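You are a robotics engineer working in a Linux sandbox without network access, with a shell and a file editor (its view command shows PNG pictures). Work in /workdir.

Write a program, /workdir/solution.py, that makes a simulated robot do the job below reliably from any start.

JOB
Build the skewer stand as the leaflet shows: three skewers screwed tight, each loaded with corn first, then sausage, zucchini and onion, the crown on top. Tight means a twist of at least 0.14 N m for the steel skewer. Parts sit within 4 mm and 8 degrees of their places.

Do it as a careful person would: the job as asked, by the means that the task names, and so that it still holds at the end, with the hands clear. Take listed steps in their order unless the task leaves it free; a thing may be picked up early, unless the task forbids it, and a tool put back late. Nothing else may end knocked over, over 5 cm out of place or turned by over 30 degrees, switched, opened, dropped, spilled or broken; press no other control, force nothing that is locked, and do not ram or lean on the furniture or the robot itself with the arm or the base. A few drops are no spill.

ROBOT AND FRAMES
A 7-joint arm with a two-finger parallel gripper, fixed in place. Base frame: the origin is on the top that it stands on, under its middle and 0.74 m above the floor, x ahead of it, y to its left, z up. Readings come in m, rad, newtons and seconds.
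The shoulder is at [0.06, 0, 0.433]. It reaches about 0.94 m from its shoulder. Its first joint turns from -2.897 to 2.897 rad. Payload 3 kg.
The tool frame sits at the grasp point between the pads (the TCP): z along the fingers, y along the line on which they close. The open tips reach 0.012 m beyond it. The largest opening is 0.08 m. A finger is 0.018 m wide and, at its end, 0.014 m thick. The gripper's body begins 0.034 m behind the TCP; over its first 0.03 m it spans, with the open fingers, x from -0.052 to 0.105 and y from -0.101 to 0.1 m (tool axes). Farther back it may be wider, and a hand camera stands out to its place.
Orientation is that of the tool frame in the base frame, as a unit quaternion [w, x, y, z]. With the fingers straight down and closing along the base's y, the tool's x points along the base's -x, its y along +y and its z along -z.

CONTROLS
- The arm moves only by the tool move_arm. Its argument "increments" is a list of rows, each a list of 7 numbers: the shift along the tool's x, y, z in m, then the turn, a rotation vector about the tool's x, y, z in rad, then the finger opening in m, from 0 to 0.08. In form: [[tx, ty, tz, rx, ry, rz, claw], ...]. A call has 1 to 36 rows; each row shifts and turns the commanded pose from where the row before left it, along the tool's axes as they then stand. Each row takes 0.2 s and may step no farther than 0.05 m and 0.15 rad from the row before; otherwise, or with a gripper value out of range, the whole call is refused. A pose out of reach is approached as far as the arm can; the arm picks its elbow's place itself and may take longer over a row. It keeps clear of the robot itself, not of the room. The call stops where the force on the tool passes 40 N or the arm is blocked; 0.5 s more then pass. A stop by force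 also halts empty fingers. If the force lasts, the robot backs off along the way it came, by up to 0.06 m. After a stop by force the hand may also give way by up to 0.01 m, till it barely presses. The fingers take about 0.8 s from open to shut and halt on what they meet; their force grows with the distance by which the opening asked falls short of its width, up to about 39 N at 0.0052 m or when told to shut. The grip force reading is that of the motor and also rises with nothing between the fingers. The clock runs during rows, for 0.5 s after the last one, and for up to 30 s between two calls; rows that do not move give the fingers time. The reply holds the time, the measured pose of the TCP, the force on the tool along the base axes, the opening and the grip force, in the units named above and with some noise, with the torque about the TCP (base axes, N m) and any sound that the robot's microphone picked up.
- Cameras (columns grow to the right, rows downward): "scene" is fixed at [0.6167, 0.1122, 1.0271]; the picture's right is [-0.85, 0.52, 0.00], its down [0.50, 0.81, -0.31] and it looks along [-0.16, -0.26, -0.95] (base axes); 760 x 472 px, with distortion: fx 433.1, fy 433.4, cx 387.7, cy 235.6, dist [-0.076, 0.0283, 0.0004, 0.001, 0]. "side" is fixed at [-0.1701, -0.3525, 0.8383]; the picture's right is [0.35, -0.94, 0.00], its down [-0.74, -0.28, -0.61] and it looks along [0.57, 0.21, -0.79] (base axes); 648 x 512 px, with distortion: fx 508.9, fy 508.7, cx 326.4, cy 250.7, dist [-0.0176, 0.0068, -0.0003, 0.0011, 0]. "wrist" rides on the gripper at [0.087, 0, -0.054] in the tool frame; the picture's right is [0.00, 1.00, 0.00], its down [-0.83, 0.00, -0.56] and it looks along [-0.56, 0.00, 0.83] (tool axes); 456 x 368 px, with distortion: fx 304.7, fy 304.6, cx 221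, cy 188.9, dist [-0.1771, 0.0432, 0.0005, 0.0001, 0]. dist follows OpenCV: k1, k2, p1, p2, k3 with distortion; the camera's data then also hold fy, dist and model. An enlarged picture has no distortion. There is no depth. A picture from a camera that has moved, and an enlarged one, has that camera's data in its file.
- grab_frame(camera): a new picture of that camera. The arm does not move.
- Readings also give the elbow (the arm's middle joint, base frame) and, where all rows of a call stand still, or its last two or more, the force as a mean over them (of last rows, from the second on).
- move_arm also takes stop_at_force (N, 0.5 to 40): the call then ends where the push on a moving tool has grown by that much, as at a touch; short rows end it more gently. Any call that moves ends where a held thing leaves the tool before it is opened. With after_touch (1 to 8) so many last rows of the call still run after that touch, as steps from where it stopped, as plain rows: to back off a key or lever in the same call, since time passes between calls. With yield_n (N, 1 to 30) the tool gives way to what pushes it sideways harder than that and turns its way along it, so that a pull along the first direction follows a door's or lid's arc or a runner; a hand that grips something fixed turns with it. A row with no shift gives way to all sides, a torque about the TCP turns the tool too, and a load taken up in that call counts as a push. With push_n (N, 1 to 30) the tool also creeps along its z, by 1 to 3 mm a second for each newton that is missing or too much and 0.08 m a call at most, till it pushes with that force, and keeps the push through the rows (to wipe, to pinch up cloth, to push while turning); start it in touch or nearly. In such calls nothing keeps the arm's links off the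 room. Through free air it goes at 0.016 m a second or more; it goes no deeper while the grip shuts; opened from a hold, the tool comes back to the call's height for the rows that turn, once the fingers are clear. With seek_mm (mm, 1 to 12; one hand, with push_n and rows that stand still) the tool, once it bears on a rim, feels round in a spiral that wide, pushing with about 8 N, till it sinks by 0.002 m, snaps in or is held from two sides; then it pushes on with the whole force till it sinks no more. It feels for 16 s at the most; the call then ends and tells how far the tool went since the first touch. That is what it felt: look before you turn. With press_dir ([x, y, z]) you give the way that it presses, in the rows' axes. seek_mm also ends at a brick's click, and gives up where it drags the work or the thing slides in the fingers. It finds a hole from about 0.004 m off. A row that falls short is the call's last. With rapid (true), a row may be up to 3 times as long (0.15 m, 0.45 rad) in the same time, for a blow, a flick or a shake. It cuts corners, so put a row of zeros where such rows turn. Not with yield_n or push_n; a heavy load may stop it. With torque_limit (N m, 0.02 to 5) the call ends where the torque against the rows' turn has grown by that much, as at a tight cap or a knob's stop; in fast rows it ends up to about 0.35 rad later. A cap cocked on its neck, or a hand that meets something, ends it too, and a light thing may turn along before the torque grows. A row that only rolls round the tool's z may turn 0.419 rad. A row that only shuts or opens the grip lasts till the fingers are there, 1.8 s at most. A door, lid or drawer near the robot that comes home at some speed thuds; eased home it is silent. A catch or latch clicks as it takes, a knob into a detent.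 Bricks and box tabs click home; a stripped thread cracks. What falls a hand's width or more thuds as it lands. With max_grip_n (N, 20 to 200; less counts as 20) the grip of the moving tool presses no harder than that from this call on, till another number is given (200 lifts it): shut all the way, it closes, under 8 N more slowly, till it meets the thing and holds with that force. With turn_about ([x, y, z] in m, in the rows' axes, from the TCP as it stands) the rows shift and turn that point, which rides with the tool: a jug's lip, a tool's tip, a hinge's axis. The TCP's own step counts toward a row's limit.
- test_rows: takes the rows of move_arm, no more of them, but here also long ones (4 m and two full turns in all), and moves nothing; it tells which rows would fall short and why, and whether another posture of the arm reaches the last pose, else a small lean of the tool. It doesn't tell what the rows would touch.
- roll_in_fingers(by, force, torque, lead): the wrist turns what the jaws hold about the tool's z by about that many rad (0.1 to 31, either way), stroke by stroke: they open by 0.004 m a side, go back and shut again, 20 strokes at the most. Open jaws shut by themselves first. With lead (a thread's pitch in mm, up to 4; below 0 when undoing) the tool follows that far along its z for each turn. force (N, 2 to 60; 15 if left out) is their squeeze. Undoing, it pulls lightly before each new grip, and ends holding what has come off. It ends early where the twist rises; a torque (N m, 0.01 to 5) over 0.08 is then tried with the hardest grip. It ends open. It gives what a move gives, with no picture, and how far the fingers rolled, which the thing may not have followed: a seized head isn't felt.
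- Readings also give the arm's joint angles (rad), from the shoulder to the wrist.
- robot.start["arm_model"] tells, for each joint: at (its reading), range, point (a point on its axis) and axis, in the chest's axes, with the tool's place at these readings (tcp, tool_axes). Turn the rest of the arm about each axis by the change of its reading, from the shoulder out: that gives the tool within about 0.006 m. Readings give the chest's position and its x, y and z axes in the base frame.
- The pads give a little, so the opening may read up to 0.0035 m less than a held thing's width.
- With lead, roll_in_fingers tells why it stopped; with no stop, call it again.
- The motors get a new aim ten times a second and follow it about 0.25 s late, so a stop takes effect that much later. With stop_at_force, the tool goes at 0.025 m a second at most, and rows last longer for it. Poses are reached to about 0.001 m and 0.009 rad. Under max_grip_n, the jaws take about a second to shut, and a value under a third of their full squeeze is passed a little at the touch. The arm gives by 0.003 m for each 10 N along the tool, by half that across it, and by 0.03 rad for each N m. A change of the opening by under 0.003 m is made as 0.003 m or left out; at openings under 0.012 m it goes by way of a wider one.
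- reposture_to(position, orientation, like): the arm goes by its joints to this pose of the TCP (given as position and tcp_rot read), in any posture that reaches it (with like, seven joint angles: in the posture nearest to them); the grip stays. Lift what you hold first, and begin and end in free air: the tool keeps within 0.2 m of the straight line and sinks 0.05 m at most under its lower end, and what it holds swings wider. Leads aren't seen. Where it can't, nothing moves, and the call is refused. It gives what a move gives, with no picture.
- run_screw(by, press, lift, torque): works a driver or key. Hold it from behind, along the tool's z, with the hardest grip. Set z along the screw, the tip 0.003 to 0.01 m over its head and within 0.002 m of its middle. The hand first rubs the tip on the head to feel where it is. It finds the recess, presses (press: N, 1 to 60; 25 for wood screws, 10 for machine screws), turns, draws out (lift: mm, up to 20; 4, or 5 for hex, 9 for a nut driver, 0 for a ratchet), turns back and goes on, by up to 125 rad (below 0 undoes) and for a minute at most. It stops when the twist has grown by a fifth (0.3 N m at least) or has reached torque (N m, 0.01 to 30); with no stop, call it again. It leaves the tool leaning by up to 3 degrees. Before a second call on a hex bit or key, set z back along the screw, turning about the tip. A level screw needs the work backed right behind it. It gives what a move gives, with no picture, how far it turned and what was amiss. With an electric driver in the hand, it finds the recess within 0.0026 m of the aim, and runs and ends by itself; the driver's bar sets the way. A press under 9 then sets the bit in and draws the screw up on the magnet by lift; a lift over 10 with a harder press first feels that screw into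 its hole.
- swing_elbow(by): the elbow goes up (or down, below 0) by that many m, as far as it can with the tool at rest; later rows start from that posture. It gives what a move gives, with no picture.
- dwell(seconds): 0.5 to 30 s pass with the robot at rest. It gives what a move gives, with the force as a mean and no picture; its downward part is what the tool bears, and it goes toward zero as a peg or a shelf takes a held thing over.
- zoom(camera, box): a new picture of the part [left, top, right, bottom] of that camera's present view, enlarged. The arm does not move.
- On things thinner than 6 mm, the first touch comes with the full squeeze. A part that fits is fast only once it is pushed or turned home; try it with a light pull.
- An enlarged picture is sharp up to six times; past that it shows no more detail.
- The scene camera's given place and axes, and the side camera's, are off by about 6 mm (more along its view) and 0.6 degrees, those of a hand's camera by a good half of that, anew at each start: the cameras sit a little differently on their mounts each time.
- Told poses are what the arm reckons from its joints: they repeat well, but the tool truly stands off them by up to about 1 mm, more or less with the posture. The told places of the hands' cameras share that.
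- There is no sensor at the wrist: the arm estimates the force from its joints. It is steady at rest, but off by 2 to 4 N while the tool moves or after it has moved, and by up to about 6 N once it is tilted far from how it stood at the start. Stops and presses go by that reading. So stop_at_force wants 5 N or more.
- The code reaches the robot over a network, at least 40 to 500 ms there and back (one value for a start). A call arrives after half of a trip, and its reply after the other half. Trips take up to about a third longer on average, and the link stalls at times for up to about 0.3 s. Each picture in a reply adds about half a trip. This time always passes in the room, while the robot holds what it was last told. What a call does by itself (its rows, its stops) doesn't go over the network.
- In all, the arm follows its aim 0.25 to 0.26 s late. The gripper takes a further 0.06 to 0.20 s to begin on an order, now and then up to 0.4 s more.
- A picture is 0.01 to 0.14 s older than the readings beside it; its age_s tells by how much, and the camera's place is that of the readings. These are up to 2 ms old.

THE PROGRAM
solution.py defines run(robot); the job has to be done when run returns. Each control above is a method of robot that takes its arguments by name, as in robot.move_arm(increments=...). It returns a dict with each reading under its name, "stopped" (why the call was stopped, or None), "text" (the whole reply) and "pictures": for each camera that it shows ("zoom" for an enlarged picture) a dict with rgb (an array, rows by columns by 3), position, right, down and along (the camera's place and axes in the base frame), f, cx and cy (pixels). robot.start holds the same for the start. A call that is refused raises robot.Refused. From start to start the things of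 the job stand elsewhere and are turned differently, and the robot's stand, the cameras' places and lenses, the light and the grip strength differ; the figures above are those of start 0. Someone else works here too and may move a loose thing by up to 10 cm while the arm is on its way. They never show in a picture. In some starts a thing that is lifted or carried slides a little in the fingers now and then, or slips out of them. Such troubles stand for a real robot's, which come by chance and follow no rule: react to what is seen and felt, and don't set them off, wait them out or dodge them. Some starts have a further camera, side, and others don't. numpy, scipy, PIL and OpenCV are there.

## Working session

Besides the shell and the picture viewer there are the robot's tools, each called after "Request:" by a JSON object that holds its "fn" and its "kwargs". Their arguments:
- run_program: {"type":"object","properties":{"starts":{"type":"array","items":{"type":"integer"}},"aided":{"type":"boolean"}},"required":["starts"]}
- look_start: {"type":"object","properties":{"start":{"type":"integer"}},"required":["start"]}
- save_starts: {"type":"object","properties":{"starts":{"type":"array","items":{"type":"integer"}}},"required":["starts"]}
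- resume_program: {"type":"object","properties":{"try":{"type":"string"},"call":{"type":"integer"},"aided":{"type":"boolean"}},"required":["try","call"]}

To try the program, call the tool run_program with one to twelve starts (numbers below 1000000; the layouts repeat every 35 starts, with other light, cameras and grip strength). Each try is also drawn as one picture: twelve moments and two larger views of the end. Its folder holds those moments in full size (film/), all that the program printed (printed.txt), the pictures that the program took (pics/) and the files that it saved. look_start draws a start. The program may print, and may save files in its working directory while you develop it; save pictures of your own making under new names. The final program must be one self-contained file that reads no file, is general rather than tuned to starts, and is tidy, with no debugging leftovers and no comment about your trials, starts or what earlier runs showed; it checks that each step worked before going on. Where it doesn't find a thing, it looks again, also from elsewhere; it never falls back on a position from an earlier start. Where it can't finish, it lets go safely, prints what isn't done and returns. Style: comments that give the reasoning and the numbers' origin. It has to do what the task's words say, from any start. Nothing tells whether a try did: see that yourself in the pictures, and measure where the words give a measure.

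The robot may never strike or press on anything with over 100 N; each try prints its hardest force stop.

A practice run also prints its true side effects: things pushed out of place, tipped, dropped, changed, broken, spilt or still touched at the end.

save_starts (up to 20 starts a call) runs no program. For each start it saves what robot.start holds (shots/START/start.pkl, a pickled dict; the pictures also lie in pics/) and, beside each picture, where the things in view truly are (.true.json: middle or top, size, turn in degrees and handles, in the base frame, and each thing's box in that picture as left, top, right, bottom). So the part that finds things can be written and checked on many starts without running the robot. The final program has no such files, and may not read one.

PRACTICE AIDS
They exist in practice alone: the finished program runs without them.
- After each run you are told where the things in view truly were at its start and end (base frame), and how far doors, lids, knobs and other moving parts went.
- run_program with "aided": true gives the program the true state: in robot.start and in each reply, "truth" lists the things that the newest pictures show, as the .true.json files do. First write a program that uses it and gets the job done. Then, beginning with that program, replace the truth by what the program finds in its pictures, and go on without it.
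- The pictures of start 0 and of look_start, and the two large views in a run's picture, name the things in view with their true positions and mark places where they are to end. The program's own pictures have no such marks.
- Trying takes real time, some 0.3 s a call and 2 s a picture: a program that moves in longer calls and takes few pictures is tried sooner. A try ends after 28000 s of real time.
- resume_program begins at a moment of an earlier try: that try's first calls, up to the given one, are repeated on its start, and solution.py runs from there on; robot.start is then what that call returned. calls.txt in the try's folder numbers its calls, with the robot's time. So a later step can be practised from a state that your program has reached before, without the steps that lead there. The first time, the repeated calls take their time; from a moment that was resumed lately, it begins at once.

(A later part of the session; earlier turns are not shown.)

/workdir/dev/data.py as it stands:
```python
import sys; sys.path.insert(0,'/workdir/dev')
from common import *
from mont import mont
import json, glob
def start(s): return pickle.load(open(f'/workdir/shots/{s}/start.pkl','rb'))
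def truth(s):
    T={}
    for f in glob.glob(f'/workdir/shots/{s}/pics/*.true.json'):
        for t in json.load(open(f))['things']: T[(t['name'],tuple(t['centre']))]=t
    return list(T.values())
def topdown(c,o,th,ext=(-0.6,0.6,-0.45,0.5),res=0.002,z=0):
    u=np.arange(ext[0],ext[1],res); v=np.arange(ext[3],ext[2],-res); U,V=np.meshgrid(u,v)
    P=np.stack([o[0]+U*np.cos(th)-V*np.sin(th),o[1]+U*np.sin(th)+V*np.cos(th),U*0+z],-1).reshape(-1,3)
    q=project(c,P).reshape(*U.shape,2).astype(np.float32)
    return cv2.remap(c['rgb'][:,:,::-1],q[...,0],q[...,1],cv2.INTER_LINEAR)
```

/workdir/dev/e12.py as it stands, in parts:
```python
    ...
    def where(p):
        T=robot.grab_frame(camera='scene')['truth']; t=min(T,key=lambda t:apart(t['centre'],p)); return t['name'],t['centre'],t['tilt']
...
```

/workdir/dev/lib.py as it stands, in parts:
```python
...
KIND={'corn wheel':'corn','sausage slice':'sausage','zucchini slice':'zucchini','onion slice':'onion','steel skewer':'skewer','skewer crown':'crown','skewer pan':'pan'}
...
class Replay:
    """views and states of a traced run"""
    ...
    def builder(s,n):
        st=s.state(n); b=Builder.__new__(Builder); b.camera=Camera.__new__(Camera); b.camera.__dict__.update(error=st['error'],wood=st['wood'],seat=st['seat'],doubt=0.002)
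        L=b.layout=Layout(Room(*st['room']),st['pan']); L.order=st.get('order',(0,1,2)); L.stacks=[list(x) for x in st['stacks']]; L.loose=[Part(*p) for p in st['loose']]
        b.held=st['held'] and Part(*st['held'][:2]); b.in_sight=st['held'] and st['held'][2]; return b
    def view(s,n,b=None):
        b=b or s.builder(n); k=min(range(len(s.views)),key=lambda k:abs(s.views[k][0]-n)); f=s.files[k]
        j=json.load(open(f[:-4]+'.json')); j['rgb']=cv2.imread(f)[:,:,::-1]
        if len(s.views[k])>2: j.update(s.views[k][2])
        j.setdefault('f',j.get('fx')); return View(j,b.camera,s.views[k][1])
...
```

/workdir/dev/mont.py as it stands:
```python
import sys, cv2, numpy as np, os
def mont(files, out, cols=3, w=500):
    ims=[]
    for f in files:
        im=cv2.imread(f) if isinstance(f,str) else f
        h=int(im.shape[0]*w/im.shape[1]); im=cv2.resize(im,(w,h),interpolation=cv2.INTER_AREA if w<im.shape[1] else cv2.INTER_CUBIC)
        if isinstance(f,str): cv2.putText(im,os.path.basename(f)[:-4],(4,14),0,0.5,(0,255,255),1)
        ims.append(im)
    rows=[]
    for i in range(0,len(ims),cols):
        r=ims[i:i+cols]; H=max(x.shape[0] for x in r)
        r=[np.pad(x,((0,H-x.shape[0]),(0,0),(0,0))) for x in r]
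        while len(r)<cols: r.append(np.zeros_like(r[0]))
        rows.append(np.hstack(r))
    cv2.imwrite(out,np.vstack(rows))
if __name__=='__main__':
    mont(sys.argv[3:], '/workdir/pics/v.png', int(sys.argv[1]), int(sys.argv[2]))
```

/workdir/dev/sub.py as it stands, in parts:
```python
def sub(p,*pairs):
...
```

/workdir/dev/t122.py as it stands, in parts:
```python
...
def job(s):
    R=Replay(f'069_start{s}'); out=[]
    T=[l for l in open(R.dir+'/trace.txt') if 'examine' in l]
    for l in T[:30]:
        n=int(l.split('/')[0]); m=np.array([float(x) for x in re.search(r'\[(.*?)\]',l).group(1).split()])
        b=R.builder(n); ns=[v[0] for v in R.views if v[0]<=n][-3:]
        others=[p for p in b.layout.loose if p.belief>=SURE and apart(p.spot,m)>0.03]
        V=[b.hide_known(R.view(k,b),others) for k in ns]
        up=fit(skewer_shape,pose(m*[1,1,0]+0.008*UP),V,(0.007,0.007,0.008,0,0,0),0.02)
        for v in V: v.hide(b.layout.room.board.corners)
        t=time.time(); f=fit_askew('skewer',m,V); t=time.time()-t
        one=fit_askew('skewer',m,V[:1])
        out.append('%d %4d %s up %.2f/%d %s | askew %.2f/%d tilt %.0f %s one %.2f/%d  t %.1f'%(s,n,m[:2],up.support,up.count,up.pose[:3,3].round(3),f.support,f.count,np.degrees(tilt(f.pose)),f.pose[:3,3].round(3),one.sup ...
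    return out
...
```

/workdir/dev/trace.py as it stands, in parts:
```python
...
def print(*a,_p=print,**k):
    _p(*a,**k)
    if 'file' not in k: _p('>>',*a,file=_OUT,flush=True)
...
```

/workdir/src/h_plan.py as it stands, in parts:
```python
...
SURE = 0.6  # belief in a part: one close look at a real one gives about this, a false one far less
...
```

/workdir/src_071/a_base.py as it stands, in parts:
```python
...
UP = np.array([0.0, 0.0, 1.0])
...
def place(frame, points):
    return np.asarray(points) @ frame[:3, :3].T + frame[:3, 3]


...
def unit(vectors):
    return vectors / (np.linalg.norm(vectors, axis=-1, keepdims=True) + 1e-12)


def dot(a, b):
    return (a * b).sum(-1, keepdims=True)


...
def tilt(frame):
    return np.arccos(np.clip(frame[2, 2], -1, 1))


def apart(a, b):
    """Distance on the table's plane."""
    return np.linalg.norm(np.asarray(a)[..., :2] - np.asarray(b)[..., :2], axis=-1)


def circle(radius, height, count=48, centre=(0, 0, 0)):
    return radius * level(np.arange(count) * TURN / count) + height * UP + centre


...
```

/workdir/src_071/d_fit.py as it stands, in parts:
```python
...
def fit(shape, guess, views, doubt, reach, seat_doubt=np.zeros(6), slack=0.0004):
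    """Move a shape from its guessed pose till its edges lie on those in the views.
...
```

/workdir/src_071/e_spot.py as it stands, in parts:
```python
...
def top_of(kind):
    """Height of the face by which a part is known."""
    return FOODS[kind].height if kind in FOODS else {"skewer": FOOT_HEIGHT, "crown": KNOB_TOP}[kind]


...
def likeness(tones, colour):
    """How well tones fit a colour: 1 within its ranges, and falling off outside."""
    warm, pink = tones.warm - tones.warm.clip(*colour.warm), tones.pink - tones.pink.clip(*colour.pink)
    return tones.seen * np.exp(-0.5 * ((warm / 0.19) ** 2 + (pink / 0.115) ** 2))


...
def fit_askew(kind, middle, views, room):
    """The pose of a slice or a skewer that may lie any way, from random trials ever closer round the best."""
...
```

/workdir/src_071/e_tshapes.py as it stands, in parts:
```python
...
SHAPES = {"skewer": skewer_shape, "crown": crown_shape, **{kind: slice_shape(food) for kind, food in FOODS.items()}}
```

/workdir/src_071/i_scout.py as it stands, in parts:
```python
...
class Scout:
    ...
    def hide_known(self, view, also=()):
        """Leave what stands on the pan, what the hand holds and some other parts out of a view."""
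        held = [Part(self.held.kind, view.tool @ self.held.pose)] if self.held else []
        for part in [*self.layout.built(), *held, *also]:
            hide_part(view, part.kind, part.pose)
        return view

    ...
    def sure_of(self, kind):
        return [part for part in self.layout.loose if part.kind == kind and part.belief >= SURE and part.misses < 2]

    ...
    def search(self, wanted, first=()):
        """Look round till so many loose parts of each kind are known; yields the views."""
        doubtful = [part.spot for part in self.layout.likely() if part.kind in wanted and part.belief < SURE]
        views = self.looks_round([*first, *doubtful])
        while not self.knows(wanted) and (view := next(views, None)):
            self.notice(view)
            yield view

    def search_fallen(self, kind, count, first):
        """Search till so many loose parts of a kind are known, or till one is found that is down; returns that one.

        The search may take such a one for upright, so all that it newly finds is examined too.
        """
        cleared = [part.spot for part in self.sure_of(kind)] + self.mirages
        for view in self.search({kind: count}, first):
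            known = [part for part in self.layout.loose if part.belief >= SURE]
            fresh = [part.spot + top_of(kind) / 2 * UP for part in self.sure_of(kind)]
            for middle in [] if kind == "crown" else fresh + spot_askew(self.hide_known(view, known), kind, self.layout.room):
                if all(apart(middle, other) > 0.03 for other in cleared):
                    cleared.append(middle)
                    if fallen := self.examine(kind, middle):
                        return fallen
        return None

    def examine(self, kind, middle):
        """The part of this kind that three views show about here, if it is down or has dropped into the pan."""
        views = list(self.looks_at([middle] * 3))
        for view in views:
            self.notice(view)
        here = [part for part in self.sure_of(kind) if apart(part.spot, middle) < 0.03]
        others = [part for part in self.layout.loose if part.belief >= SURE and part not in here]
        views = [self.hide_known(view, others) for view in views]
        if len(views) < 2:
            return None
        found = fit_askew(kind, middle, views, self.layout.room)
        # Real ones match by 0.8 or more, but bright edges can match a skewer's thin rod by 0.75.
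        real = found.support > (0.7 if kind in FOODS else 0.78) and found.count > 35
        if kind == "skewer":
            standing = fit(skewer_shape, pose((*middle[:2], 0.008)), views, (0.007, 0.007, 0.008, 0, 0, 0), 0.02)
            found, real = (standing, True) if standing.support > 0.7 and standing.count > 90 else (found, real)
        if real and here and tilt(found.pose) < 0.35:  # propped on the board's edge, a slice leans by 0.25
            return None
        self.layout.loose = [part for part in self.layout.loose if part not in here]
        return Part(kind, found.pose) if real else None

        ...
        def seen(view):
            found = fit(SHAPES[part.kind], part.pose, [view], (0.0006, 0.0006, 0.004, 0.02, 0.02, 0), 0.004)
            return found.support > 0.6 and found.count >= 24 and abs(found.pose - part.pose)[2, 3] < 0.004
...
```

View /workdir/pics/v.png

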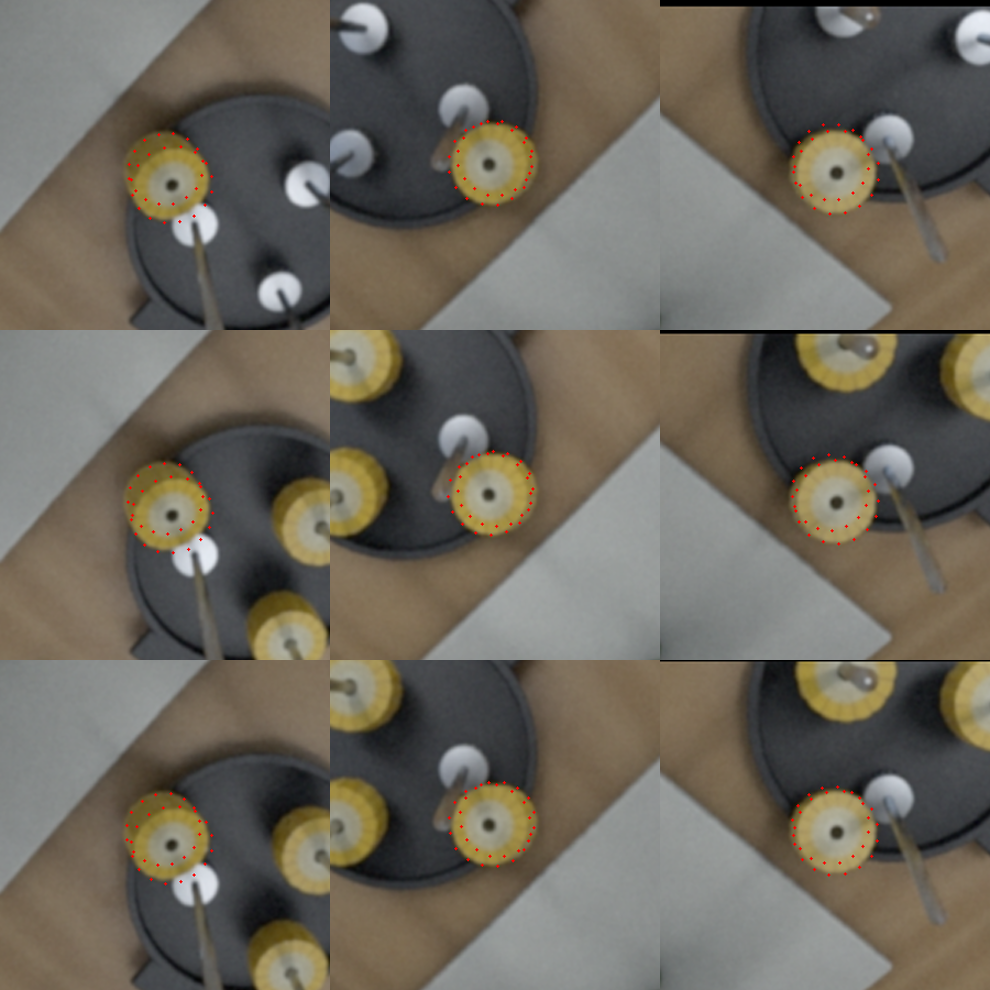

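```bash
cd /workdir && grep -l "examine \(corn\|sausage\|zucchini\|onion\)" runs/0[67]*/trace.txt | wc -l; cat > dev/t133.py <<'E'
from lib import *
import lib,re,time,os
from multiprocessing import Pool
def slice_match2(food, view, middles, axes):
    outward = np.tile(circle(1, 0, 18), (4, 1))
    steps = np.repeat([[-3], [-1], [1], [3]], 18, 0)
    body = np.vstack([food.radius * outward + steps / 8 * food.height * UP,
                      food.radius * (0.68 + 0.06 * abs(steps)) * outward + np.sign(steps) * food.height / 2 * UP])
    points, normals = body @ axes + middles, np.vstack([outward, np.sign(steps) * UP]) @ axes
    tones = view.tones(points)
    area = tones.seen * dot(unit(view.eye - points), normals)[..., 0].clip(0)
    match = np.where(np.arange(len(body)) < len(outward), likeness(tones, food.skin), likeness(tones, food.cut))
    return area.sum(1), (area * match).sum(1)
old=lib.slice_match
def job(d):
    R=Replay(d); out=[]; seen=[]
    for l in open(R.dir+'/trace.txt'):
        g=re.search(r'examine (corn|sausage|zucchini|onion) \[(.*?)\]',l)
        if not g: continue
        kind=g.group(1); n=int(l.split('/')[0]); m=np.array([float(x) for x in g.group(2).split()])
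        if any(k==kind and apart(m,q)<0.01 for k,q in seen): continue
        seen.append((kind,m))
        b=R.builder(n); ns=[v[0] for v in R.views if v[0]<=n][-3:]
        others=[p for p in b.layout.loose if p.belief>=SURE and apart(p.spot,m)>0.03]
        V=[b.hide_known(R.view(k,b),others) for k in ns]
        T=[t for k in ns for t in R.calls[k-1][10] or [] if KIND.get(t['name'])==kind and apart(t['centre'],m)<0.03]
        t=T[0] if T else None
        s='%s %4d %-8s %s true %s |'%(d,n,kind,m[:2],t and t['tilt'])
        for fn in (old,slice_match2):
            lib.slice_match=fn; f=fit_askew(kind,m,V,b.layout.room); c=place(f.pose,top_of(kind)/2*UP)
            s+=' %.2f/%d tilt %.0f err %s |'%(f.support,f.count,np.degrees(tilt(f.pose)),t and ((c-t['centre'])*1e3).round(0))
        if tilt(f.pose)<0.7:
            e=fit(SHAPES[kind],f.pose,V,(0.003,0.003,0.003,0.15,0.15,0),0.008); c=place(e.pose,top_of(kind)/2*UP)
            s+=' edge %.2f/%d tilt %.0f err %s'%(e.support,e.count,np.degrees(tilt(e.pose)),t and ((c-t['centre'])*1e3).round(0))
        out.append(s)
    return out
D=[f.split('/')[-2] for f in sorted(glob.glob('/workdir/runs/071*/trace.txt'))]
with Pool(2) as p:
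    for o in p.map(job,D,1):
        if o: print('\n'.join(o))
E
cd dev && OMP_NUM_THREADS=1 python3 t133.py
```

```text
7
071_start128  294 corn     [ 0.318 -0.187] true 0 | 0.80/115 tilt 7 err [ 1. -0.  0.] | 0.89/115 tilt 1 err [ 1. -1.  3.] | edge 0.76/251 tilt 2 err [-0. -1.  1.]
071_start128  362 corn     [ 0.506 -0.299] true 0 | 0.67/114 tilt 4 err [-0.  1.  2.] | 0.70/115 tilt 1 err [ 0.  1. -4.] | edge 0.76/251 tilt 1 err [-1.  1. -0.]
071_start128  438 sausage  [ 0.436 -0.234] true 0 | 0.84/116 tilt 2 err [ 0.  1. -0.] | 0.84/116 tilt 4 err [ -2.   1. -10.] | edge 0.83/252 tilt 1 err [-1. -0.  1.]
071_start128  555 zucchini [ 0.355 -0.329] true 0 | 0.83/107 tilt 13 err [-3.  0.  1.] | 0.78/105 tilt 17 err [-3.  2.  1.] | edge 0.79/220 tilt 4 err [-1.  1.  1.]
071_start128  573 zucchini [ 0.547 -0.319] true 90 | 0.90/77 tilt 89 err [-2.  2. -1.] | 0.90/77 tilt 90 err [-2.  2. -1.] |
071_start128  594 zucchini [ 0.539 -0.281] true 0 | 0.76/115 tilt 3 err [-1. -2.  5.] | 0.72/115 tilt 3 err [ -6.   3. -12.] | edge 0.64/246 tilt 3 err [-1. -0. -1.]
071_start128  640 onion    [ 0.437 -0.396] true 90 | 0.93/69 tilt 89 err [-2.  2. -2.] | 0.93/69 tilt 89 err [-1.  1. -1.] |
071_start128  661 onion    [ 0.537 -0.274] true 180 | 0.93/115 tilt 2 err [-0. -1.  3.] | 0.93/115 tilt 2 err [-0. -1.  2.] | edge 0.72/251 tilt 3 err [-0. -1. -0.]
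071_start128  693 onion    [-0.137 -0.311] true None | 0.56/64 tilt 88 err None | 0.56/64 tilt 88 err None |
071_start128  715 onion    [ 0.326 -0.356] true 19 | 1.00/103 tilt 15 err [-2.  2. -2.] | 1.00/103 tilt 15 err [-2.  2. -1.] | edge 0.81/222 tilt 18 err [-1.  0. -0.]
071_start128  772 onion    [ 0.383 -0.426] true 35 | 0.94/115 tilt 30 err [-0.  3. -1.] | 0.93/115 tilt 31 err [-1.  2. -0.] | edge 0.81/266 tilt 34 err [-0.  1. -0.]
071_start128  805 onion    [ 0.329 -0.337] true 19 | 0.99/101 tilt 15 err [-3.  1. -2.] | 0.99/101 tilt 15 err [-3.  1. -2.] | edge 0.85/208 tilt 19 err [-1.  0. -0.]
071_start128  856 onion    [ 0.509 -0.236] true 0 | 0.94/112 tilt 6 err [ 1.  3. -2.] | 0.94/112 tilt 6 err [ 1.  2. -1.] | edge 0.63/236 tilt 3 err [-1.  1.  1.]
071_start128  905 onion    [ 0.486 -0.064] true 0 | 0.95/114 tilt 6 err [-2.  0.  2.] | 0.95/114 tilt 7 err [-2.  0.  2.] | edge 0.78/246 tilt 1 err [-1. -0.  0.]
071_start129  428 corn     [ 0.321 -0.052] true 180 | 0.89/115 tilt 4 err [-0.  1. -2.] | 0.96/115 tilt 9 err [1. 2. 0.] | edge 0.78/253 tilt 2 err [ 1.  1. -0.]
071_start129  493 corn     [ 0.497 -0.189] true 0 | 0.75/114 tilt 10 err [ 2. -1. -1.] | 0.80/115 tilt 5 err [ 1. -1. -1.] | edge 0.87/251 tilt 0 err [ 0. -0. -0.]
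071_start129  519 corn     [ 0.511 -0.182] true 0 | 0.92/114 tilt 0 err [0. 1. 0.] | 0.94/114 tilt 3 err [-0.  3. -3.] | edge 0.76/245 tilt 2 err [ 1.  1. -0.]
071_start129  590 sausage  [ 0.433 -0.164] true 0 | 0.89/115 tilt 8 err [  2.   3. -11.] | 0.89/115 tilt 7 err [ 0.  3. -1.] | edge 0.87/246 tilt 1 err [0. 1. 1.]
071_start129  662 zucchini [0.442 0.065] true 0 | 0.75/116 tilt 6 err [-2.  2.  2.] | 0.69/116 tilt 7 err [-0.  1.  0.] | edge 0.84/246 tilt 2 err [ 0.  1. -1.]
071_start129  735 zucchini [0.569 0.063] true 0 | 0.74/117 tilt 13 err [ 0.  2. -7.] | 0.68/119 tilt 20 err [-1. -0. -7.] | edge 0.77/241 tilt 7 err [ 0.  1. -2.]
071_start129  789 onion    [-0.139 -0.264] true None | 0.40/75 tilt 82 err None | 0.40/75 tilt 82 err None |
071_start131  451 corn     [ 0.498 -0.355] true 0 | 0.86/115 tilt 2 err [-0. -1. -0.] | 0.92/115 tilt 0 err [-0. -0. -0.] | edge 0.79/252 tilt 2 err [-1.  0.  1.]
071_start131  522 corn     [ 0.475 -0.302] true 45 | 0.92/115 tilt 38 err [-0. -0.  0.] | 0.96/114 tilt 42 err [-1.  0. -2.] |
071_start131  542 corn     [0.483 0.029] true 0 | 0.98/113 tilt 2 err [1. 0. 2.] | 0.99/112 tilt 4 err [ 1. -0.  6.] | edge 0.78/234 tilt 2 err [ 1. -0.  2.]
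071_start131  610 sausage  [ 0.592 -0.303] true 90 | 0.83/79 tilt 88 err [1. 1. 4.] | 0.83/79 tilt 89 err [1. 1. 3.] |
071_start131  631 sausage  [0.495 0.023] true 0 | 0.95/115 tilt 4 err [0. 1. 4.] | 0.95/116 tilt 4 err [0. 2. 2.] | edge 0.63/246 tilt 1 err [-0.  1.  1.]
071_start131  749 zucchini [ 0.49  -0.304] true 37 | 0.90/109 tilt 49 err [-2.  1. -2.] | 0.89/108 tilt 50 err [-2.  1. -2.] |
071_start131  771 zucchini [ 0.53  -0.052] true 0 | 0.74/115 tilt 12 err [-3.  2.  2.] | 0.67/114 tilt 16 err [-2.  0. -4.] | edge 0.76/245 tilt 3 err [-1.  0. -1.]
071_start131  817 onion    [ 0.438 -0.421] true 0 | 0.95/115 tilt 1 err [-1. -1.  4.] | 0.94/115 tilt 1 err [-1. -1.  3.] | edge 0.77/251 tilt 2 err [-1. -1.  0.]
071_start131  867 onion    [ 0.377 -0.199] true 30 | 0.99/108 tilt 27 err [-1. -1.  0.] | 0.99/108 tilt 26 err [-1. -1.  1.] | edge 0.89/250 tilt 30 err [-0. -0. -0.]
071_start131  887 onion    [ 0.445 -0.027] true 0 | 0.95/114 tilt 2 err [-1. -0.  3.] | 0.95/115 tilt 1 err [-1. -0.  3.] | edge 0.75/252 tilt 1 err [-0. -0.  1.]
071_start132  263 corn     [ 0.448 -0.051] true 0 | 0.79/73 tilt 2 err [-1. -1.  4.] | 0.85/77 tilt 5 err [ 1. -1.  1.] | edge 0.75/113 tilt 4 err [-0. -0.  1.]
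071_start132  326 corn     [ 0.265 -0.377] true None | 0.75/108 tilt 8 err None | 0.74/108 tilt 9 err None | edge 0.14/228 tilt 15 err None
071_start132  375 corn     [ 0.416 -0.018] true None | 0.98/29 tilt 19 err None | 0.99/32 tilt 7 err None | edge 0.32/44 tilt 14 err None
071_start132  422 corn     [ 0.397 -0.119] true None | 0.00/55 tilt 82 err None | 0.00/55 tilt 82 err None |
071_start132  498 corn     [ 0.493 -0.095] true None | 0.60/5 tilt 76 err None | 0.67/5 tilt 87 err None |
071_start133  304 corn     [ 0.383 -0.105] true 0 | 0.79/114 tilt 3 err [0. 1. 3.] | 0.87/115 tilt 6 err [ 0.  1. -0.] | edge 0.80/242 tilt 1 err [-0.  1. -0.]
071_start133  373 corn     [ 0.424 -0.232] true 0 | 0.87/112 tilt 2 err [1. 1. 1.] | 0.93/112 tilt 2 err [ 1.  1. -0.] | edge 0.78/237 tilt 2 err [-1.  1.  1.]
071_start133  440 sausage  [ 0.36  -0.312] true 0 | 0.92/114 tilt 2 err [ 2.  0. -1.] | 0.92/114 tilt 2 err [ 2.  1. -1.] | edge 0.82/238 tilt 1 err [0. 0. 0.]
071_start133  552 zucchini [ 0.365 -0.328] true 0 | 0.80/115 tilt 5 err [-2. -2.  4.] | 0.74/115 tilt 9 err [-3. -1.  2.] | edge 0.72/245 tilt 1 err [0. 0. 1.]
071_start133  600 onion    [ 0.507 -0.438] true 0 | 0.96/112 tilt 4 err [ 1. -1.  1.] | 0.96/112 tilt 4 err [ 1. -1.  2.] | edge 0.75/245 tilt 4 err [-0. -0. -1.]
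071_start133  652 onion    [ 0.412 -0.485] true 59 | 0.96/109 tilt 58 err [-0.  2. -4.] | 0.96/109 tilt 58 err [-0.  2. -4.] |
071_start133  674 onion    [ 0.487 -0.35 ] true 0 | 0.93/114 tilt 0 err [ 0. -0.  3.] | 0.93/114 tilt 1 err [ 0. -0.  2.] | edge 0.69/251 tilt 3 err [-1.  0. -0.]
071_start134  246 corn     [ 0.349 -0.305] true 19 | 0.66/101 tilt 8 err [-3.  0.  1.] | 0.72/105 tilt 13 err [-1. -0. -1.] | edge 0.75/224 tilt 16 err [-1.  1.  1.]
071_start134  263 corn     [-0.125 -0.442] true None | 0.55/92 tilt 75 err None | 0.55/92 tilt 73 err None |
071_start135  272 corn     [ 0.387 -0.295] true 90 | 0.93/69 tilt 83 err [-0. -1. -3.] | 0.94/69 tilt 84 err [-1. -1. -3.] |
071_start135  292 corn     [ 0.437 -0.131] true 180 | 0.95/114 tilt 1 err [-1. -1.  1.] | 0.98/114 tilt 1 err [-1. -0.  2.] | edge 0.77/251 tilt 0 err [-1. -0.  0.]
071_start135  365 corn     [ 0.424 -0.358] true 90 | 0.87/74 tilt 79 err [-1.  0. -0.] | 0.88/74 tilt 78 err [-2.  0. -1.] |
071_start135  385 corn     [ 0.459 -0.14 ] true 180 | 0.95/113 tilt 3 err [-1. -1.  1.] | 0.98/113 tilt 4 err [0. 0. 3.] | edge 0.71/240 tilt 2 err [-1. -0.  2.]
071_start135  470 sausage  [ 0.409 -0.305] true 90 | 0.82/82 tilt 87 err [ 0.  0. -0.] | 0.82/82 tilt 89 err [ 1.  0. -1.] |
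071_start135  490 sausage  [ 0.431 -0.126] true 0 | 0.94/116 tilt 1 err [-0. -1.  1.] | 0.94/116 tilt 1 err [-0. -1.  1.] | edge 0.59/252 tilt 0 err [-1. -1.  1.]
071_start135  643 zucchini [-0.086 -0.449] true None | 0.36/65 tilt 89 err None | 0.37/65 tilt 90 err None |
```

```bash
cd /workdir && python3 - <<'E'
import sys; sys.path.insert(0,'dev')
from sub import sub
sub('src/i_scout.py',
"""            found, real = (standing, True) if standing.support > 0.7 and standing.count > 90 else (found, real)
""","""            found, real = (standing, True) if standing.support > 0.7 and standing.count > 90 else (found, real)
        elif found.support > 0.55 and tilt(found.pose) < 0.7:  # face up, its edges tell more than its colours
            found = fit(SHAPES[kind], found.pose, views, (0.003, 0.003, 0.003, 0.15, 0.15, 0), 0.008)
            real = found.support > 0.5
""",
"""        cleared = [part.spot for part in self.sure_of(kind)] + self.mirages
""","""        cleared = [part.spot for part in self.sure_of(kind)]
        cleared += [spot for spot, again in combinations(self.mirages, 2) if apart(spot, again) < 0.03]
""")
E
head -20 src/a_base.py; diff <(sed -n '/def take/,/def grasp/p' runs/059_start97/solution.py) <(sed -n '/def take/,/def grasp/p' runs/064_start100/solution.py); cat dev/t126.py
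```

```text
"""Build the upright skewer stand of the leaflet.

The hand camera surveys the table, is calibrated on the pan, and then looks at each part
again just before it is taken and just before it is put on. Lengths are in m, angles in
rad; a pose is a 4 x 4 matrix. Sizes of parts, room and hand were measured in calibrated
pictures, except where a comment names the robot's description.
"""
from collections import namedtuple
from contextlib import suppress
from copy import copy
from functools import cache, partial
from itertools import chain, permutations, product, repeat

import cv2
import numpy as np
from scipy.spatial import cKDTree
from scipy.spatial.transform import Rotation

UP = np.array([0.0, 0.0, 1.0])
TURN = 2 * np.pi
8c8
<         self.arm.grip(0.0, max_grip_n=20 if part.kind in FOODS else 200)  # food gets the gentlest grip
---
>         self.arm.grip(0.0, max_grip_n=FOOD_GRIP if part.kind in FOODS else FULL_GRIP)
36c36
<         if now.support < 0.3 or slide > 0.002:
---
>         if now.support < (0.48 if self.held.kind in FOODS else 0.3) or slide > 0.002:  # steel shows few edges
64a65,80
>     def find(self, kind, count, first=()):
>         """Search till so many loose parts of a kind are known. A slice that has fallen askew is laid flat."""
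>         self.arm.opening = 0.08
>         if self.search({kind: count}, first) or kind not in FOODS:
>             return
>         fallen = self.search_fallen(kind, first)
>         if fallen:
>             self.layout.loose = [part for part in self.layout.loose if apart(part.spot, fallen.spot) > 0.03]
>             plan = self.reach_down(self.layout.plan_pick_up(fallen, self.arm.tool), f"the fallen {kind}")
>             self.arm.grip(0.0, max_grip_n=FOOD_GRIP)
>             self.held = Part(kind, plan.work)
>             if not self.gripping():
>                 raise Setback(f"the fallen {kind} is not between the fingers")
>             self.withdraw()
>             self.set_down()
> 
97,98c113,115
<             self.arm.opening = 0.08
<             self.search({held.kind: len(self.sure_of(held.kind)) + 1}, [below])
---
>             self.find(held.kind, self.layout.missing(held.kind), [below])
>         elif self.surveyed and not held:
>             self.notice(self.look())
148c165
<         self.search({kind: 1})
---
>         self.find(kind, 1)
184,192d200
<     def reach_down(self, plans, what):
<         """Put the open fingers round something on the pan, by the best of these plans. Returns that one."""
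<         plan = self.first_in_reach(plans, f"grip {what}")
<         self.arm.opening = plan.opening
<         self.travel(plan.path[-1])
<         self.way_out = plan.path
<         self.move(plan.path[::-1], stop_at_force=TOUCH + 2)
<         return plan
< 
350c358
< _wrap(Arm,'sink',lambda a,o,*x,**k:k and _say(a.robot,'  sink off',(a._off*1e3).round(1),'->',((place(a.tool,a._aim[0])-a._aim[1])[:2]*1e3).round(1),'z %.4f'%place(a.tool,a._aim[0])[2]))
---
> _wrap(Arm,'sink',lambda a,o,*x,**k:k and hasattr(a,'_off') and _say(a.robot,'  sink off',(a._off*1e3).round(1),'->',((place(a.tool,a._aim[0])-a._aim[1])[:2]*1e3).round(1),'z %.4f'%place(a.tool,a._aim[0])[2]))
370a379,380
> _wrap(Scout,'search_fallen',lambda s,o,kind,first:_say(s.robot,'  fallen',kind,o and (o.spot.round(3),'tilt %.0f'%np.degrees(tilt(o.pose)),_near(s.robot,kind,_mid(kind,o.pose)))))
> _wrap(Handler,'reach_down',lambda s,p,plans,what:'fallen' in what and _say(s.robot,'  pick up gap %.0f lean %.2f later %.2f'%(p.gap*1e3,np.pi-tilt(p.path[0]),np.pi-tilt(p.work))))
from lib import *
import os
rows=[]
for d in sorted(glob.glob('/workdir/runs/0[4-7]*_start*')):
    if not os.path.exists(d+'/states.pkl'): continue
    try: S,V,C=pickle.load(open(d+'/states.pkl','rb'))
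    except Exception: continue
    for i,c in enumerate(C):
        if c[9] and 'left the tool' in c[9]:
            ks=[k for k in S if k<=c[0]]
            if not ks: continue
            st=S[max(ks)]
            j=i-1
            while j>0 and (C[j][8] is None or abs(C[j][8]-C[i-1][8])<0.003 if C[i-1][8] is not None else False): j-=1
            g=C[j+1]
            rows.append((d.split('/')[-1],c[0],st['held'] and st['held'][0],'dt %.1f'%(c[1]-g[1]),'z %.3f'%c[3][2],'from grip %.3f'%apart(c[3],g[3]) if g[3] is not None else '','to pan %.3f'%apart(c[3],st['pan'][:3,3])))
seen=set()
for r in rows:
    k=(r[0].split('_')[1],r[1])
    if k not in seen: print(*r)
    seen.add(k)
```

```bash
cd /workdir && sed -i 's/from itertools import chain, permutations/from itertools import chain, combinations, permutations/' src/a_base.py && cd dev && OMP_NUM_THREADS=1 python3 t126.py | awk '{print}' | cut -c1-110
```

```text
043_start15 94 skewer dt 108.3 z 0.152 from grip 0.001 to pan 0.041
043_start22 427 corn dt 0.0 z 0.122 from grip 0.000 to pan 0.195
046_start35 613 onion dt 0.0 z 0.211 from grip 0.000 to pan 0.175
046_start37 550 onion dt 0.0 z 0.132 from grip 0.000 to pan 0.374
058_start51 317 corn dt 0.0 z 0.168 from grip 0.000 to pan 0.344
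058_start51 373 corn dt 0.0 z 0.211 from grip 0.000 to pan 0.242
058_start51 622 crown dt 0.0 z 0.152 from grip 0.000 to pan 0.240
058_start59 463 sausage dt 0.0 z 0.206 from grip 0.000 to pan 0.323
059_start66 461 onion dt 0.0 z 0.211 from grip 0.000 to pan 0.116
059_start70 450 zucchini dt 0.0 z 0.131 from grip 0.000 to pan 0.163
059_start70 490 zucchini dt 0.0 z 0.210 from grip 0.000 to pan 0.056
059_start94 608 crown dt 0.0 z 0.102 from grip 0.000 to pan 0.179
059_start97 135 skewer dt 0.0 z 0.195 from grip 0.000 to pan 0.217
064_start100 67 skewer dt 0.0 z 0.192 from grip 0.000 to pan 0.175
064_start100 230 skewer dt 0.0 z 0.331 from grip 0.000 to pan 0.147
064_start104 73 skewer dt 0.0 z 0.331 from grip 0.000 to pan 0.135
064_start104 202 skewer dt 0.0 z 0.190 from grip 0.000 to pan 0.286
064_start104 248 skewer dt 0.0 z 0.332 from grip 0.000 to pan 0.153
064_start105 211 skewer dt 0.0 z 0.193 from grip 0.000 to pan 0.290
064_start108 492 onion dt 0.0 z 0.211 from grip 0.000 to pan 0.075
064_start109 554 onion dt 0.0 z 0.212 from grip 0.000 to pan 0.271
064_start111 132 skewer dt 0.0 z 0.331 from grip 0.000 to pan 0.172
069_start112 227 skewer dt 0.0 z 0.202 from grip 0.000 to pan 0.310
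069_start115 521 skewer dt 122.3 z 0.197 from grip 0.456 to pan 0.298
069_start116 424 skewer dt 0.0 z 0.240 from grip 0.000 to pan 0.289
069_start117 103 skewer dt 0.0 z 0.332 from grip 0.000 to pan 0.045
069_start118 95 skewer dt 0.0 z 0.221 from grip 0.000 to pan 0.355
070_start123 109 None dt 2.5 z 0.190 from grip 0.027 to pan 0.330
070_start123 291 skewer dt 0.0 z 0.331 from grip 0.000 to pan 0.353
070_start124 120 skewer dt 0.0 z 0.195 from grip 0.000 to pan 0.211
070_start124 148 skewer dt 0.0 z 0.330 from grip 0.000 to pan 0.080
070_start126 149 skewer dt 0.0 z 0.194 from grip 0.000 to pan 0.156
070_start126 181 skewer dt 0.0 z 0.195 from grip 0.000 to pan 0.156
071_start128 563 zucchini dt 0.0 z 0.217 from grip 0.000 to pan 0.253
071_start128 630 onion dt 0.0 z 0.189 from grip 0.000 to pan 0.195
071_start129 251 skewer dt 0.0 z 0.331 from grip 0.000 to pan 0.295
071_start129 330 skewer dt 0.0 z 0.332 from grip 0.000 to pan 0.151
071_start129 510 corn dt 0.0 z 0.145 from grip 0.000 to pan 0.254
071_start129 652 zucchini dt 0.0 z 0.205 from grip 0.000 to pan 0.356
071_start129 721 zucchini dt 0.0 z 0.211 from grip 0.000 to pan 0.312
071_start130 91 None dt 1.1 z 0.036 from grip 0.001 to pan 0.157
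071_start130 108 None dt 1.0 z 0.035 from grip 0.001 to pan 0.173
071_start131 356 None dt 0.8 z 0.034 from grip 0.000 to pan 0.213
071_start133 155 skewer dt 0.0 z 0.220 from grip 0.000 to pan 0.295
```

```bash
cd /workdir && diff runs/059_start97/solution.py runs/064_start100/solution.py | grep '^[<>]' | cut -c1-170 | head -150; grep -n "left the tool" -B3 -A3 runs/064_start104/trace.txt | cut -c1-220; grep -n "left the tool" runs/064_start104/calls.txt | head
```

```text
< # face: radius of the cut face; warm and pink: the range of that face's colour, from near and far.
< Food = namedtuple("Food", "radius height face warm pink")
> Colour = namedtuple("Colour", "warm pink")  # the ranges seen from near and far, in light and shade
> Food = namedtuple("Food", "radius height face cut skin")  # face is the radius of the cut face
<     "corn": Food(0.023, 0.028, 0.0212, (0.45, 1.5), (-1.5, -0.55)),
<     "sausage": Food(0.016, 0.026, 0.016, (-0.1, 0.1), (0.3, 0.4)),
<     "zucchini": Food(0.0215, 0.022, 0.0211, (-0.38, -0.25), (-0.19, -0.11)),
<     "onion": Food(0.023, 0.024, 0.0217, (-0.6, -0.45), (0.22, 0.3)),
>     "corn": Food(0.023, 0.028, 0.0212, Colour((0.45, 1.5), (-1.5, -0.55)), Colour((0.5, 1.3), (-1.2, -0.55))),
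>     "sausage": Food(0.016, 0.026, 0.016, Colour((-0.1, 0.1), (0.3, 0.4)), Colour((0.3, 1.2), (0.2, 0.45))),
>     "zucchini": Food(0.0215, 0.022, 0.0211, Colour((-0.38, -0.25), (-0.19, -0.11)), Colour((-0.4, 0.3), (-1.5, -0.6))),
>     "onion": Food(0.023, 0.024, 0.0217, Colour((-0.6, -0.45), (0.22, 0.3)), Colour((-0.5, 0.05), (0.7, 1.9))),
< def likeness(tones, food):
<     """How well tones fit a food's cut face: 1 within its range, and falling off outside."""
<     warm, pink = tones.warm - tones.warm.clip(*food.warm), tones.pink - tones.pink.clip(*food.pink)
> def likeness(tones, colour):
>     """How well tones fit a colour: 1 within its ranges, and falling off outside."""
>     warm, pink = tones.warm - tones.warm.clip(*colour.warm), tones.pink - tones.pink.clip(*colour.pink)
<     score = ring_mean(likeness(tones, food), inner, food.radius - 0.004) * hole.clip(0, 1)
>     score = ring_mean(likeness(tones, food.cut), inner, food.radius - 0.004) * hole.clip(0, 1)
<         sides = np.sort(likeness(ring, food).reshape(8, -1).mean(1))
>         sides = np.sort(likeness(ring, food.cut).reshape(8, -1).mean(1))
> def spot_skin(view, food):
>     """The middles of patches of a food's skin. A slice that does not lie flat shows much of it."""
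>     cell = 0.003
>     points = plan_grid(*view.footprint(), cell, food.radius)
>     share = ring_mean(likeness(view.tones(points), food.skin), 0, food.radius, cell)
>     return [point for _, point in summits(share, points, 0.2, 0.03, cell)]
> 
> 
> def fit_by_colour(food, middle, views):
>     """The pose of a slice that may lie any way: the one that covers most of its colours and least else."""
>     outward = np.tile(circle(1, 0, 18), (4, 1))
>     steps = np.repeat([[-3], [-1], [1], [3]], 18, 0)
>     # Four rings on the skin and two on each face; all these points stand for about the same area.
>     body = np.vstack([food.radius * outward + steps / 8 * food.height * UP,
>                       food.radius * (0.55 + 0.1 * abs(steps)) * outward + np.sign(steps) * food.height / 2 * UP])
>     normals, on_skin = np.vstack([outward, np.sign(steps) * UP]), np.arange(len(body)) < len(outward)
>     best, random = np.r_[middle, 0, 0], np.random.default_rng(0)
>     for share in (1, 0.6, 0.35, 0.2, 0.1):
>         trials = best + share * random.normal(size=(2500, 5)) * (0.007, 0.007, 0.006, 1.0, 1.0)
>         trials[0] = best
>         axes = Rotation.from_rotvec(np.pad(trials[:, 3:], ((0, 0), (0, 1)))).as_matrix()
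>         points, shown, right = body @ axes.transpose(0, 2, 1) + trials[:, None, :3], 1e-9, 0
>         for view in views:
>             tones = view.tones(points)
>             area = tones.seen * dot(unit(view.eye - points), normals @ axes.transpose(0, 2, 1))[..., 0].clip(0)
>             shown += area.sum(1)
>             right += (area * np.where(on_skin, likeness(tones, food.skin), likeness(tones, food.cut))).sum(1)
>         winner = np.argmax(right - 0.5 * shown)
>         best = trials[winner]
>     upright = axes[winner] * ([1, 1, 1] if axes[winner, 2, 2] > 0 else [1, -1, -1])
>     return Fit(pose(best[:3], upright) @ pose(-food.height / 2 * UP), right[winner] / shown[winner], shown[winner])
> 
> 
<     """A red knob with three steel arms round it."""
>     """A red knob with three steel arms round it. A sausage is less pink, an onion's skin pinker and cooler."""
<     red = tones.seen * ramp(tones.pink, 0.25, 0.6)
>     red = tones.seen * ramp(tones.pink, 0.35, 0.52) * ramp(tones.pink - tones.warm, 0.9, 0.68)
>     def shows(self, eye, point, margin=0.01):
>         """Whether something that an eye seems to see at a point can be a thing on the table."""
>         return self.on_table(point, margin) and self.in_line(eye, point)
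> 
>     def plan_pick_up(self, part, like):
>         """Ways to grip a slice across its rim however it lies; their work is its pose for setting down.
> 
>         Over the table the hand can lean by 0.45 towards its camera and by 0.7 away. What is
>         left of the slice's tilt then, up to 0.75, is less than the 0.88 at which it would fall
>         back on its rim.
>         """
>         food, found = FOODS[part.kind], []
>         for pitch, rise in product(np.arange(-1.2, 1.5, 0.15), (0.005, 0.009)):
>             grips = part.pose @ pose(food.height / 2 * UP) @ YAWS @ FINGERS_DOWN @ pose(turn=(0, pitch, 0))
>             grips = backed(grips[grips[:, 2, 2] < -0.7], UP, rise)
>             later = np.clip(pitch, -0.45, 0.7)
>             held = inverse(pose(0.02 * UP) @ FINGERS_DOWN @ pose(turn=(0, later, 0)))
>             cost = 0.008 * abs(pitch - later) + 0.002 * abs(pitch) + 0.3 * rise
>             plans = self.ranked(ways_out(grips), 2 * food.radius + 0.024, cost, like, without=part) if len(grips) else []
>             found += [plan._replace(work=held) for plan in plans]
>         return best_first(found)
> 
<         """The shift along the table that makes a slice easiest to grip; None if none makes it easier."""
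>         """Of the shifts along the table that a slice can be given, the one that makes it easiest to grip."""
<         eases = [ease(pull) for pull in pulls]
<         return pulls[np.argmax(eases)] if max(eases, default=-1) > ease(np.zeros(3)) + 0.003 else None
>         gains = np.array([ease(pull) for pull in pulls]) - ease(np.zeros(3))
>         return next((pulls[k] for k in np.argsort(-gains) if gains[k] > 0.003 and self.plan_drag(part, pulls[k], like)), None)
<     def places_to_search(self, first):
<         """Each look covers about 0.4 by 0.5 m, so these overlap. A second round looks from elsewhere."""
<         grid = place(self.layout.room.corner, list(product((0.15, 0.4, 0.65), (0.15, 0.45, 0.72), [0.0])))
<         grid = grid[self.layout.room.distance(grid) > 0]
<         return [*first, *sorted(grid, key=lambda point: apart(point, first[0] if first else self.layout.room.corner[:3, 3]))] * 2
< 
<     def looks_round(self, first=()):
>     def looks_at(self, points):
>         """A view of each of these places that can be seen, and each from somewhere else."""
<         for point in self.places_to_search(first):
>         for point in points:
>     def looks_round(self, first=()):
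>         """Views of some places and then of the whole table, twice over. Each covers about 0.4 by 0.5."""
>         room = self.layout.room
>         grid = place(room.corner, list(product((0.15, 0.4, 0.65), (0.15, 0.45, 0.72), [0.0])))
>         start = first[0] if first else room.corner[:3, 3]
>         return self.looks_at([*first, *sorted(grid[room.distance(grid) > 0], key=partial(apart, start))] * 2)
> 
<                      if room.on_table(one.pose[:3, 3], 0.05) and room.in_line(view.eye, one.pose[:3, 3])]
>                      if room.shows(view.eye, one.pose[:3, 3], 0.05)]
<     def hide_known(self, view):
<         """Leave what stands on the pan and what the hand holds out of a view."""
<         for part in self.layout.built() + ([Part(self.held.kind, view.tool @ self.held.pose)] if self.held else []):
>     def hide_known(self, view, also=()):
>         """Leave what stands on the pan, what the hand holds and some other parts out of a view."""
>         held = [Part(self.held.kind, view.tool @ self.held.pose)] if self.held else []
>         for part in [*self.layout.built(), *held, *also]:
<         return room.on_table(top, 0.01) and room.in_line(view.eye, top) and apart(top, self.layout.pan[:3, 3]) > PAN_RADIUS
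>         return room.shows(view.eye, top) and apart(top, self.layout.pan[:3, 3]) > PAN_RADIUS
>     def search_fallen(self, kind, first):
>         """Look round for a slice that stands on its rim or leans on something; None if there is none."""
>         food, room, tried = FOODS[kind], self.layout.room, []
>         hide = partial(self.hide_known, also=self.sure_of(kind))
>         for view in map(hide, self.looks_round(first)):
>             for middle in spot_skin(view, food):
>                 if room.shows(view.eye, middle) and all(apart(middle, other) > 0.03 for other in tried):
>                     tried.append(middle)
>                     found = fit_by_colour(food, middle, [view, *map(hide, self.looks_at([middle] * 3))])
>                     if found.support > 0.7 and found.count > 40:  # about a tenth of it in each view
>                         return Part(kind, found.pose)
>         return None
> 
> FOOD_GRIP, FULL_GRIP = 20, 200  # N; the gentlest that the robot offers, and no limit
>     def reach_down(self, plans, what):
>         """Put the open fingers round something, by the best of these plans. Returns that one."""
>         plan = self.first_in_reach(plans, f"grip {what}")
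>         self.arm.opening = plan.opening
>         self.travel(plan.path[-1])
>         self.way_out = plan.path
>         self.move(plan.path[::-1], stop_at_force=TOUCH + 2)
>         return plan
> 
<         if pull is None or not self.layout.plan_drag(part, pull, self.arm.tool):
>         if pull is None:
<         self.move([shifted(plan.path[0], 0.005 * UP)])
>         self.move([shifted(plan.path[0], 0.005 * UP)], stop_at_force=TOUCH)
<         self.arm.grip(0.0, max_grip_n=20 if part.kind in FOODS else 200)  # food gets the gentlest grip
>         self.arm.grip(0.0, max_grip_n=FOOD_GRIP if part.kind in FOODS else FULL_GRIP)
<         if now.support < 0.3 or slide > 0.002:
>         if now.support < (0.48 if self.held.kind in FOODS else 0.3) or slide > 0.002:  # steel shows few edges
>     def find(self, kind, count, first=()):
>         """Search till so many loose parts of a kind are known. A slice that has fallen askew is laid flat."""
>         self.arm.opening = 0.08
6-60/103   reposture from [ 0.21 -0.36  0.21  2.64  0.09  0.85  0.43]
7-67/112   locate 2 skewer True [ 0.381 -0.089  0.   ] tilt 0 true-est [-0.2 -0.1  0. ] tilt 0
8-67/112   plan gap 30 lean 0.45 r 0.33 twist 8 q3 -0.02
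9:73/121   ! stopped in row 7: the held thing left the tool heard: thud z 0.3311 F [-0.1, -0.5, 0.6]
10:>> Try 1 to screw on skewer 1 failed: stopped in row 7: the held thing left the tool; the commanded pose is now the measured one
11-81/143   elbow -0.61 -> -0.61 q3 -1.70 [0. 0. 0.]
12-83/148   elbow -0.32 -> -0.32 q3 -1.68 [0. 0. 0.]
13-85/155   elbow -0.99 -> -0.99 q3 -1.87 [0. 0. 0.]
--
40-193/425 SCREW_ON 1
41-198/433   locate 2 skewer True [ 0.269 -0.151  0.   ] tilt 0 true-est [ 43.8 231.7  14. ] tilt 0
42-198/433   plan gap 30 lean 0.45 r 0.26 twist 6 q3 -0.27
43:202/439   ! stopped in row 4: the held thing left the tool z 0.1904 F [-0.9, 2.1, -1.6]
44:>> Try 1 to screw on skewer 2 failed: stopped in row 4: the held thing left the tool; the commanded pose is now the measured one
45-206/452   elbow -0.27 -> -0.27 q3 -1.91 [0. 0. 0.]
46-212/463   elbow 0.41 -> 0.41 q3 -1.72 [0. 0. 0.]
47-215/466   follow_pan [-0.2  0.1] -0.08 deg true-est [-0.7 -0.3  0. ] tilt 0
--
55-237/501 SCREW_ON 1
56-242/509   locate 2 skewer True [ 0.281 -0.156  0.   ] tilt 0 true-est [ 31.8 236.8  14. ] tilt 0
57-242/509   plan gap 30 lean 0.45 r 0.27 twist 50 q3 -0.53
58:248/517   ! stopped in row 8: the held thing left the tool heard: thud z 0.3317 F [-0.9, 0.7, 0.1]
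59:>> Try 3 to screw on skewer 2 failed: stopped in row 8: the held thing left the tool; the commanded pose is now the measured one
60-256/538   elbow -0.54 -> -0.54 q3 -1.72 [0. 0. 0.]
61-266/565   elbow 0.23 -> 0.12 q3 -0.24 [ 0.4 -0.3 -0.6]
62-280/612   elbow 0.22 -> 0.22 q3 -0.36 [-0.1  0.  -0.1]
```

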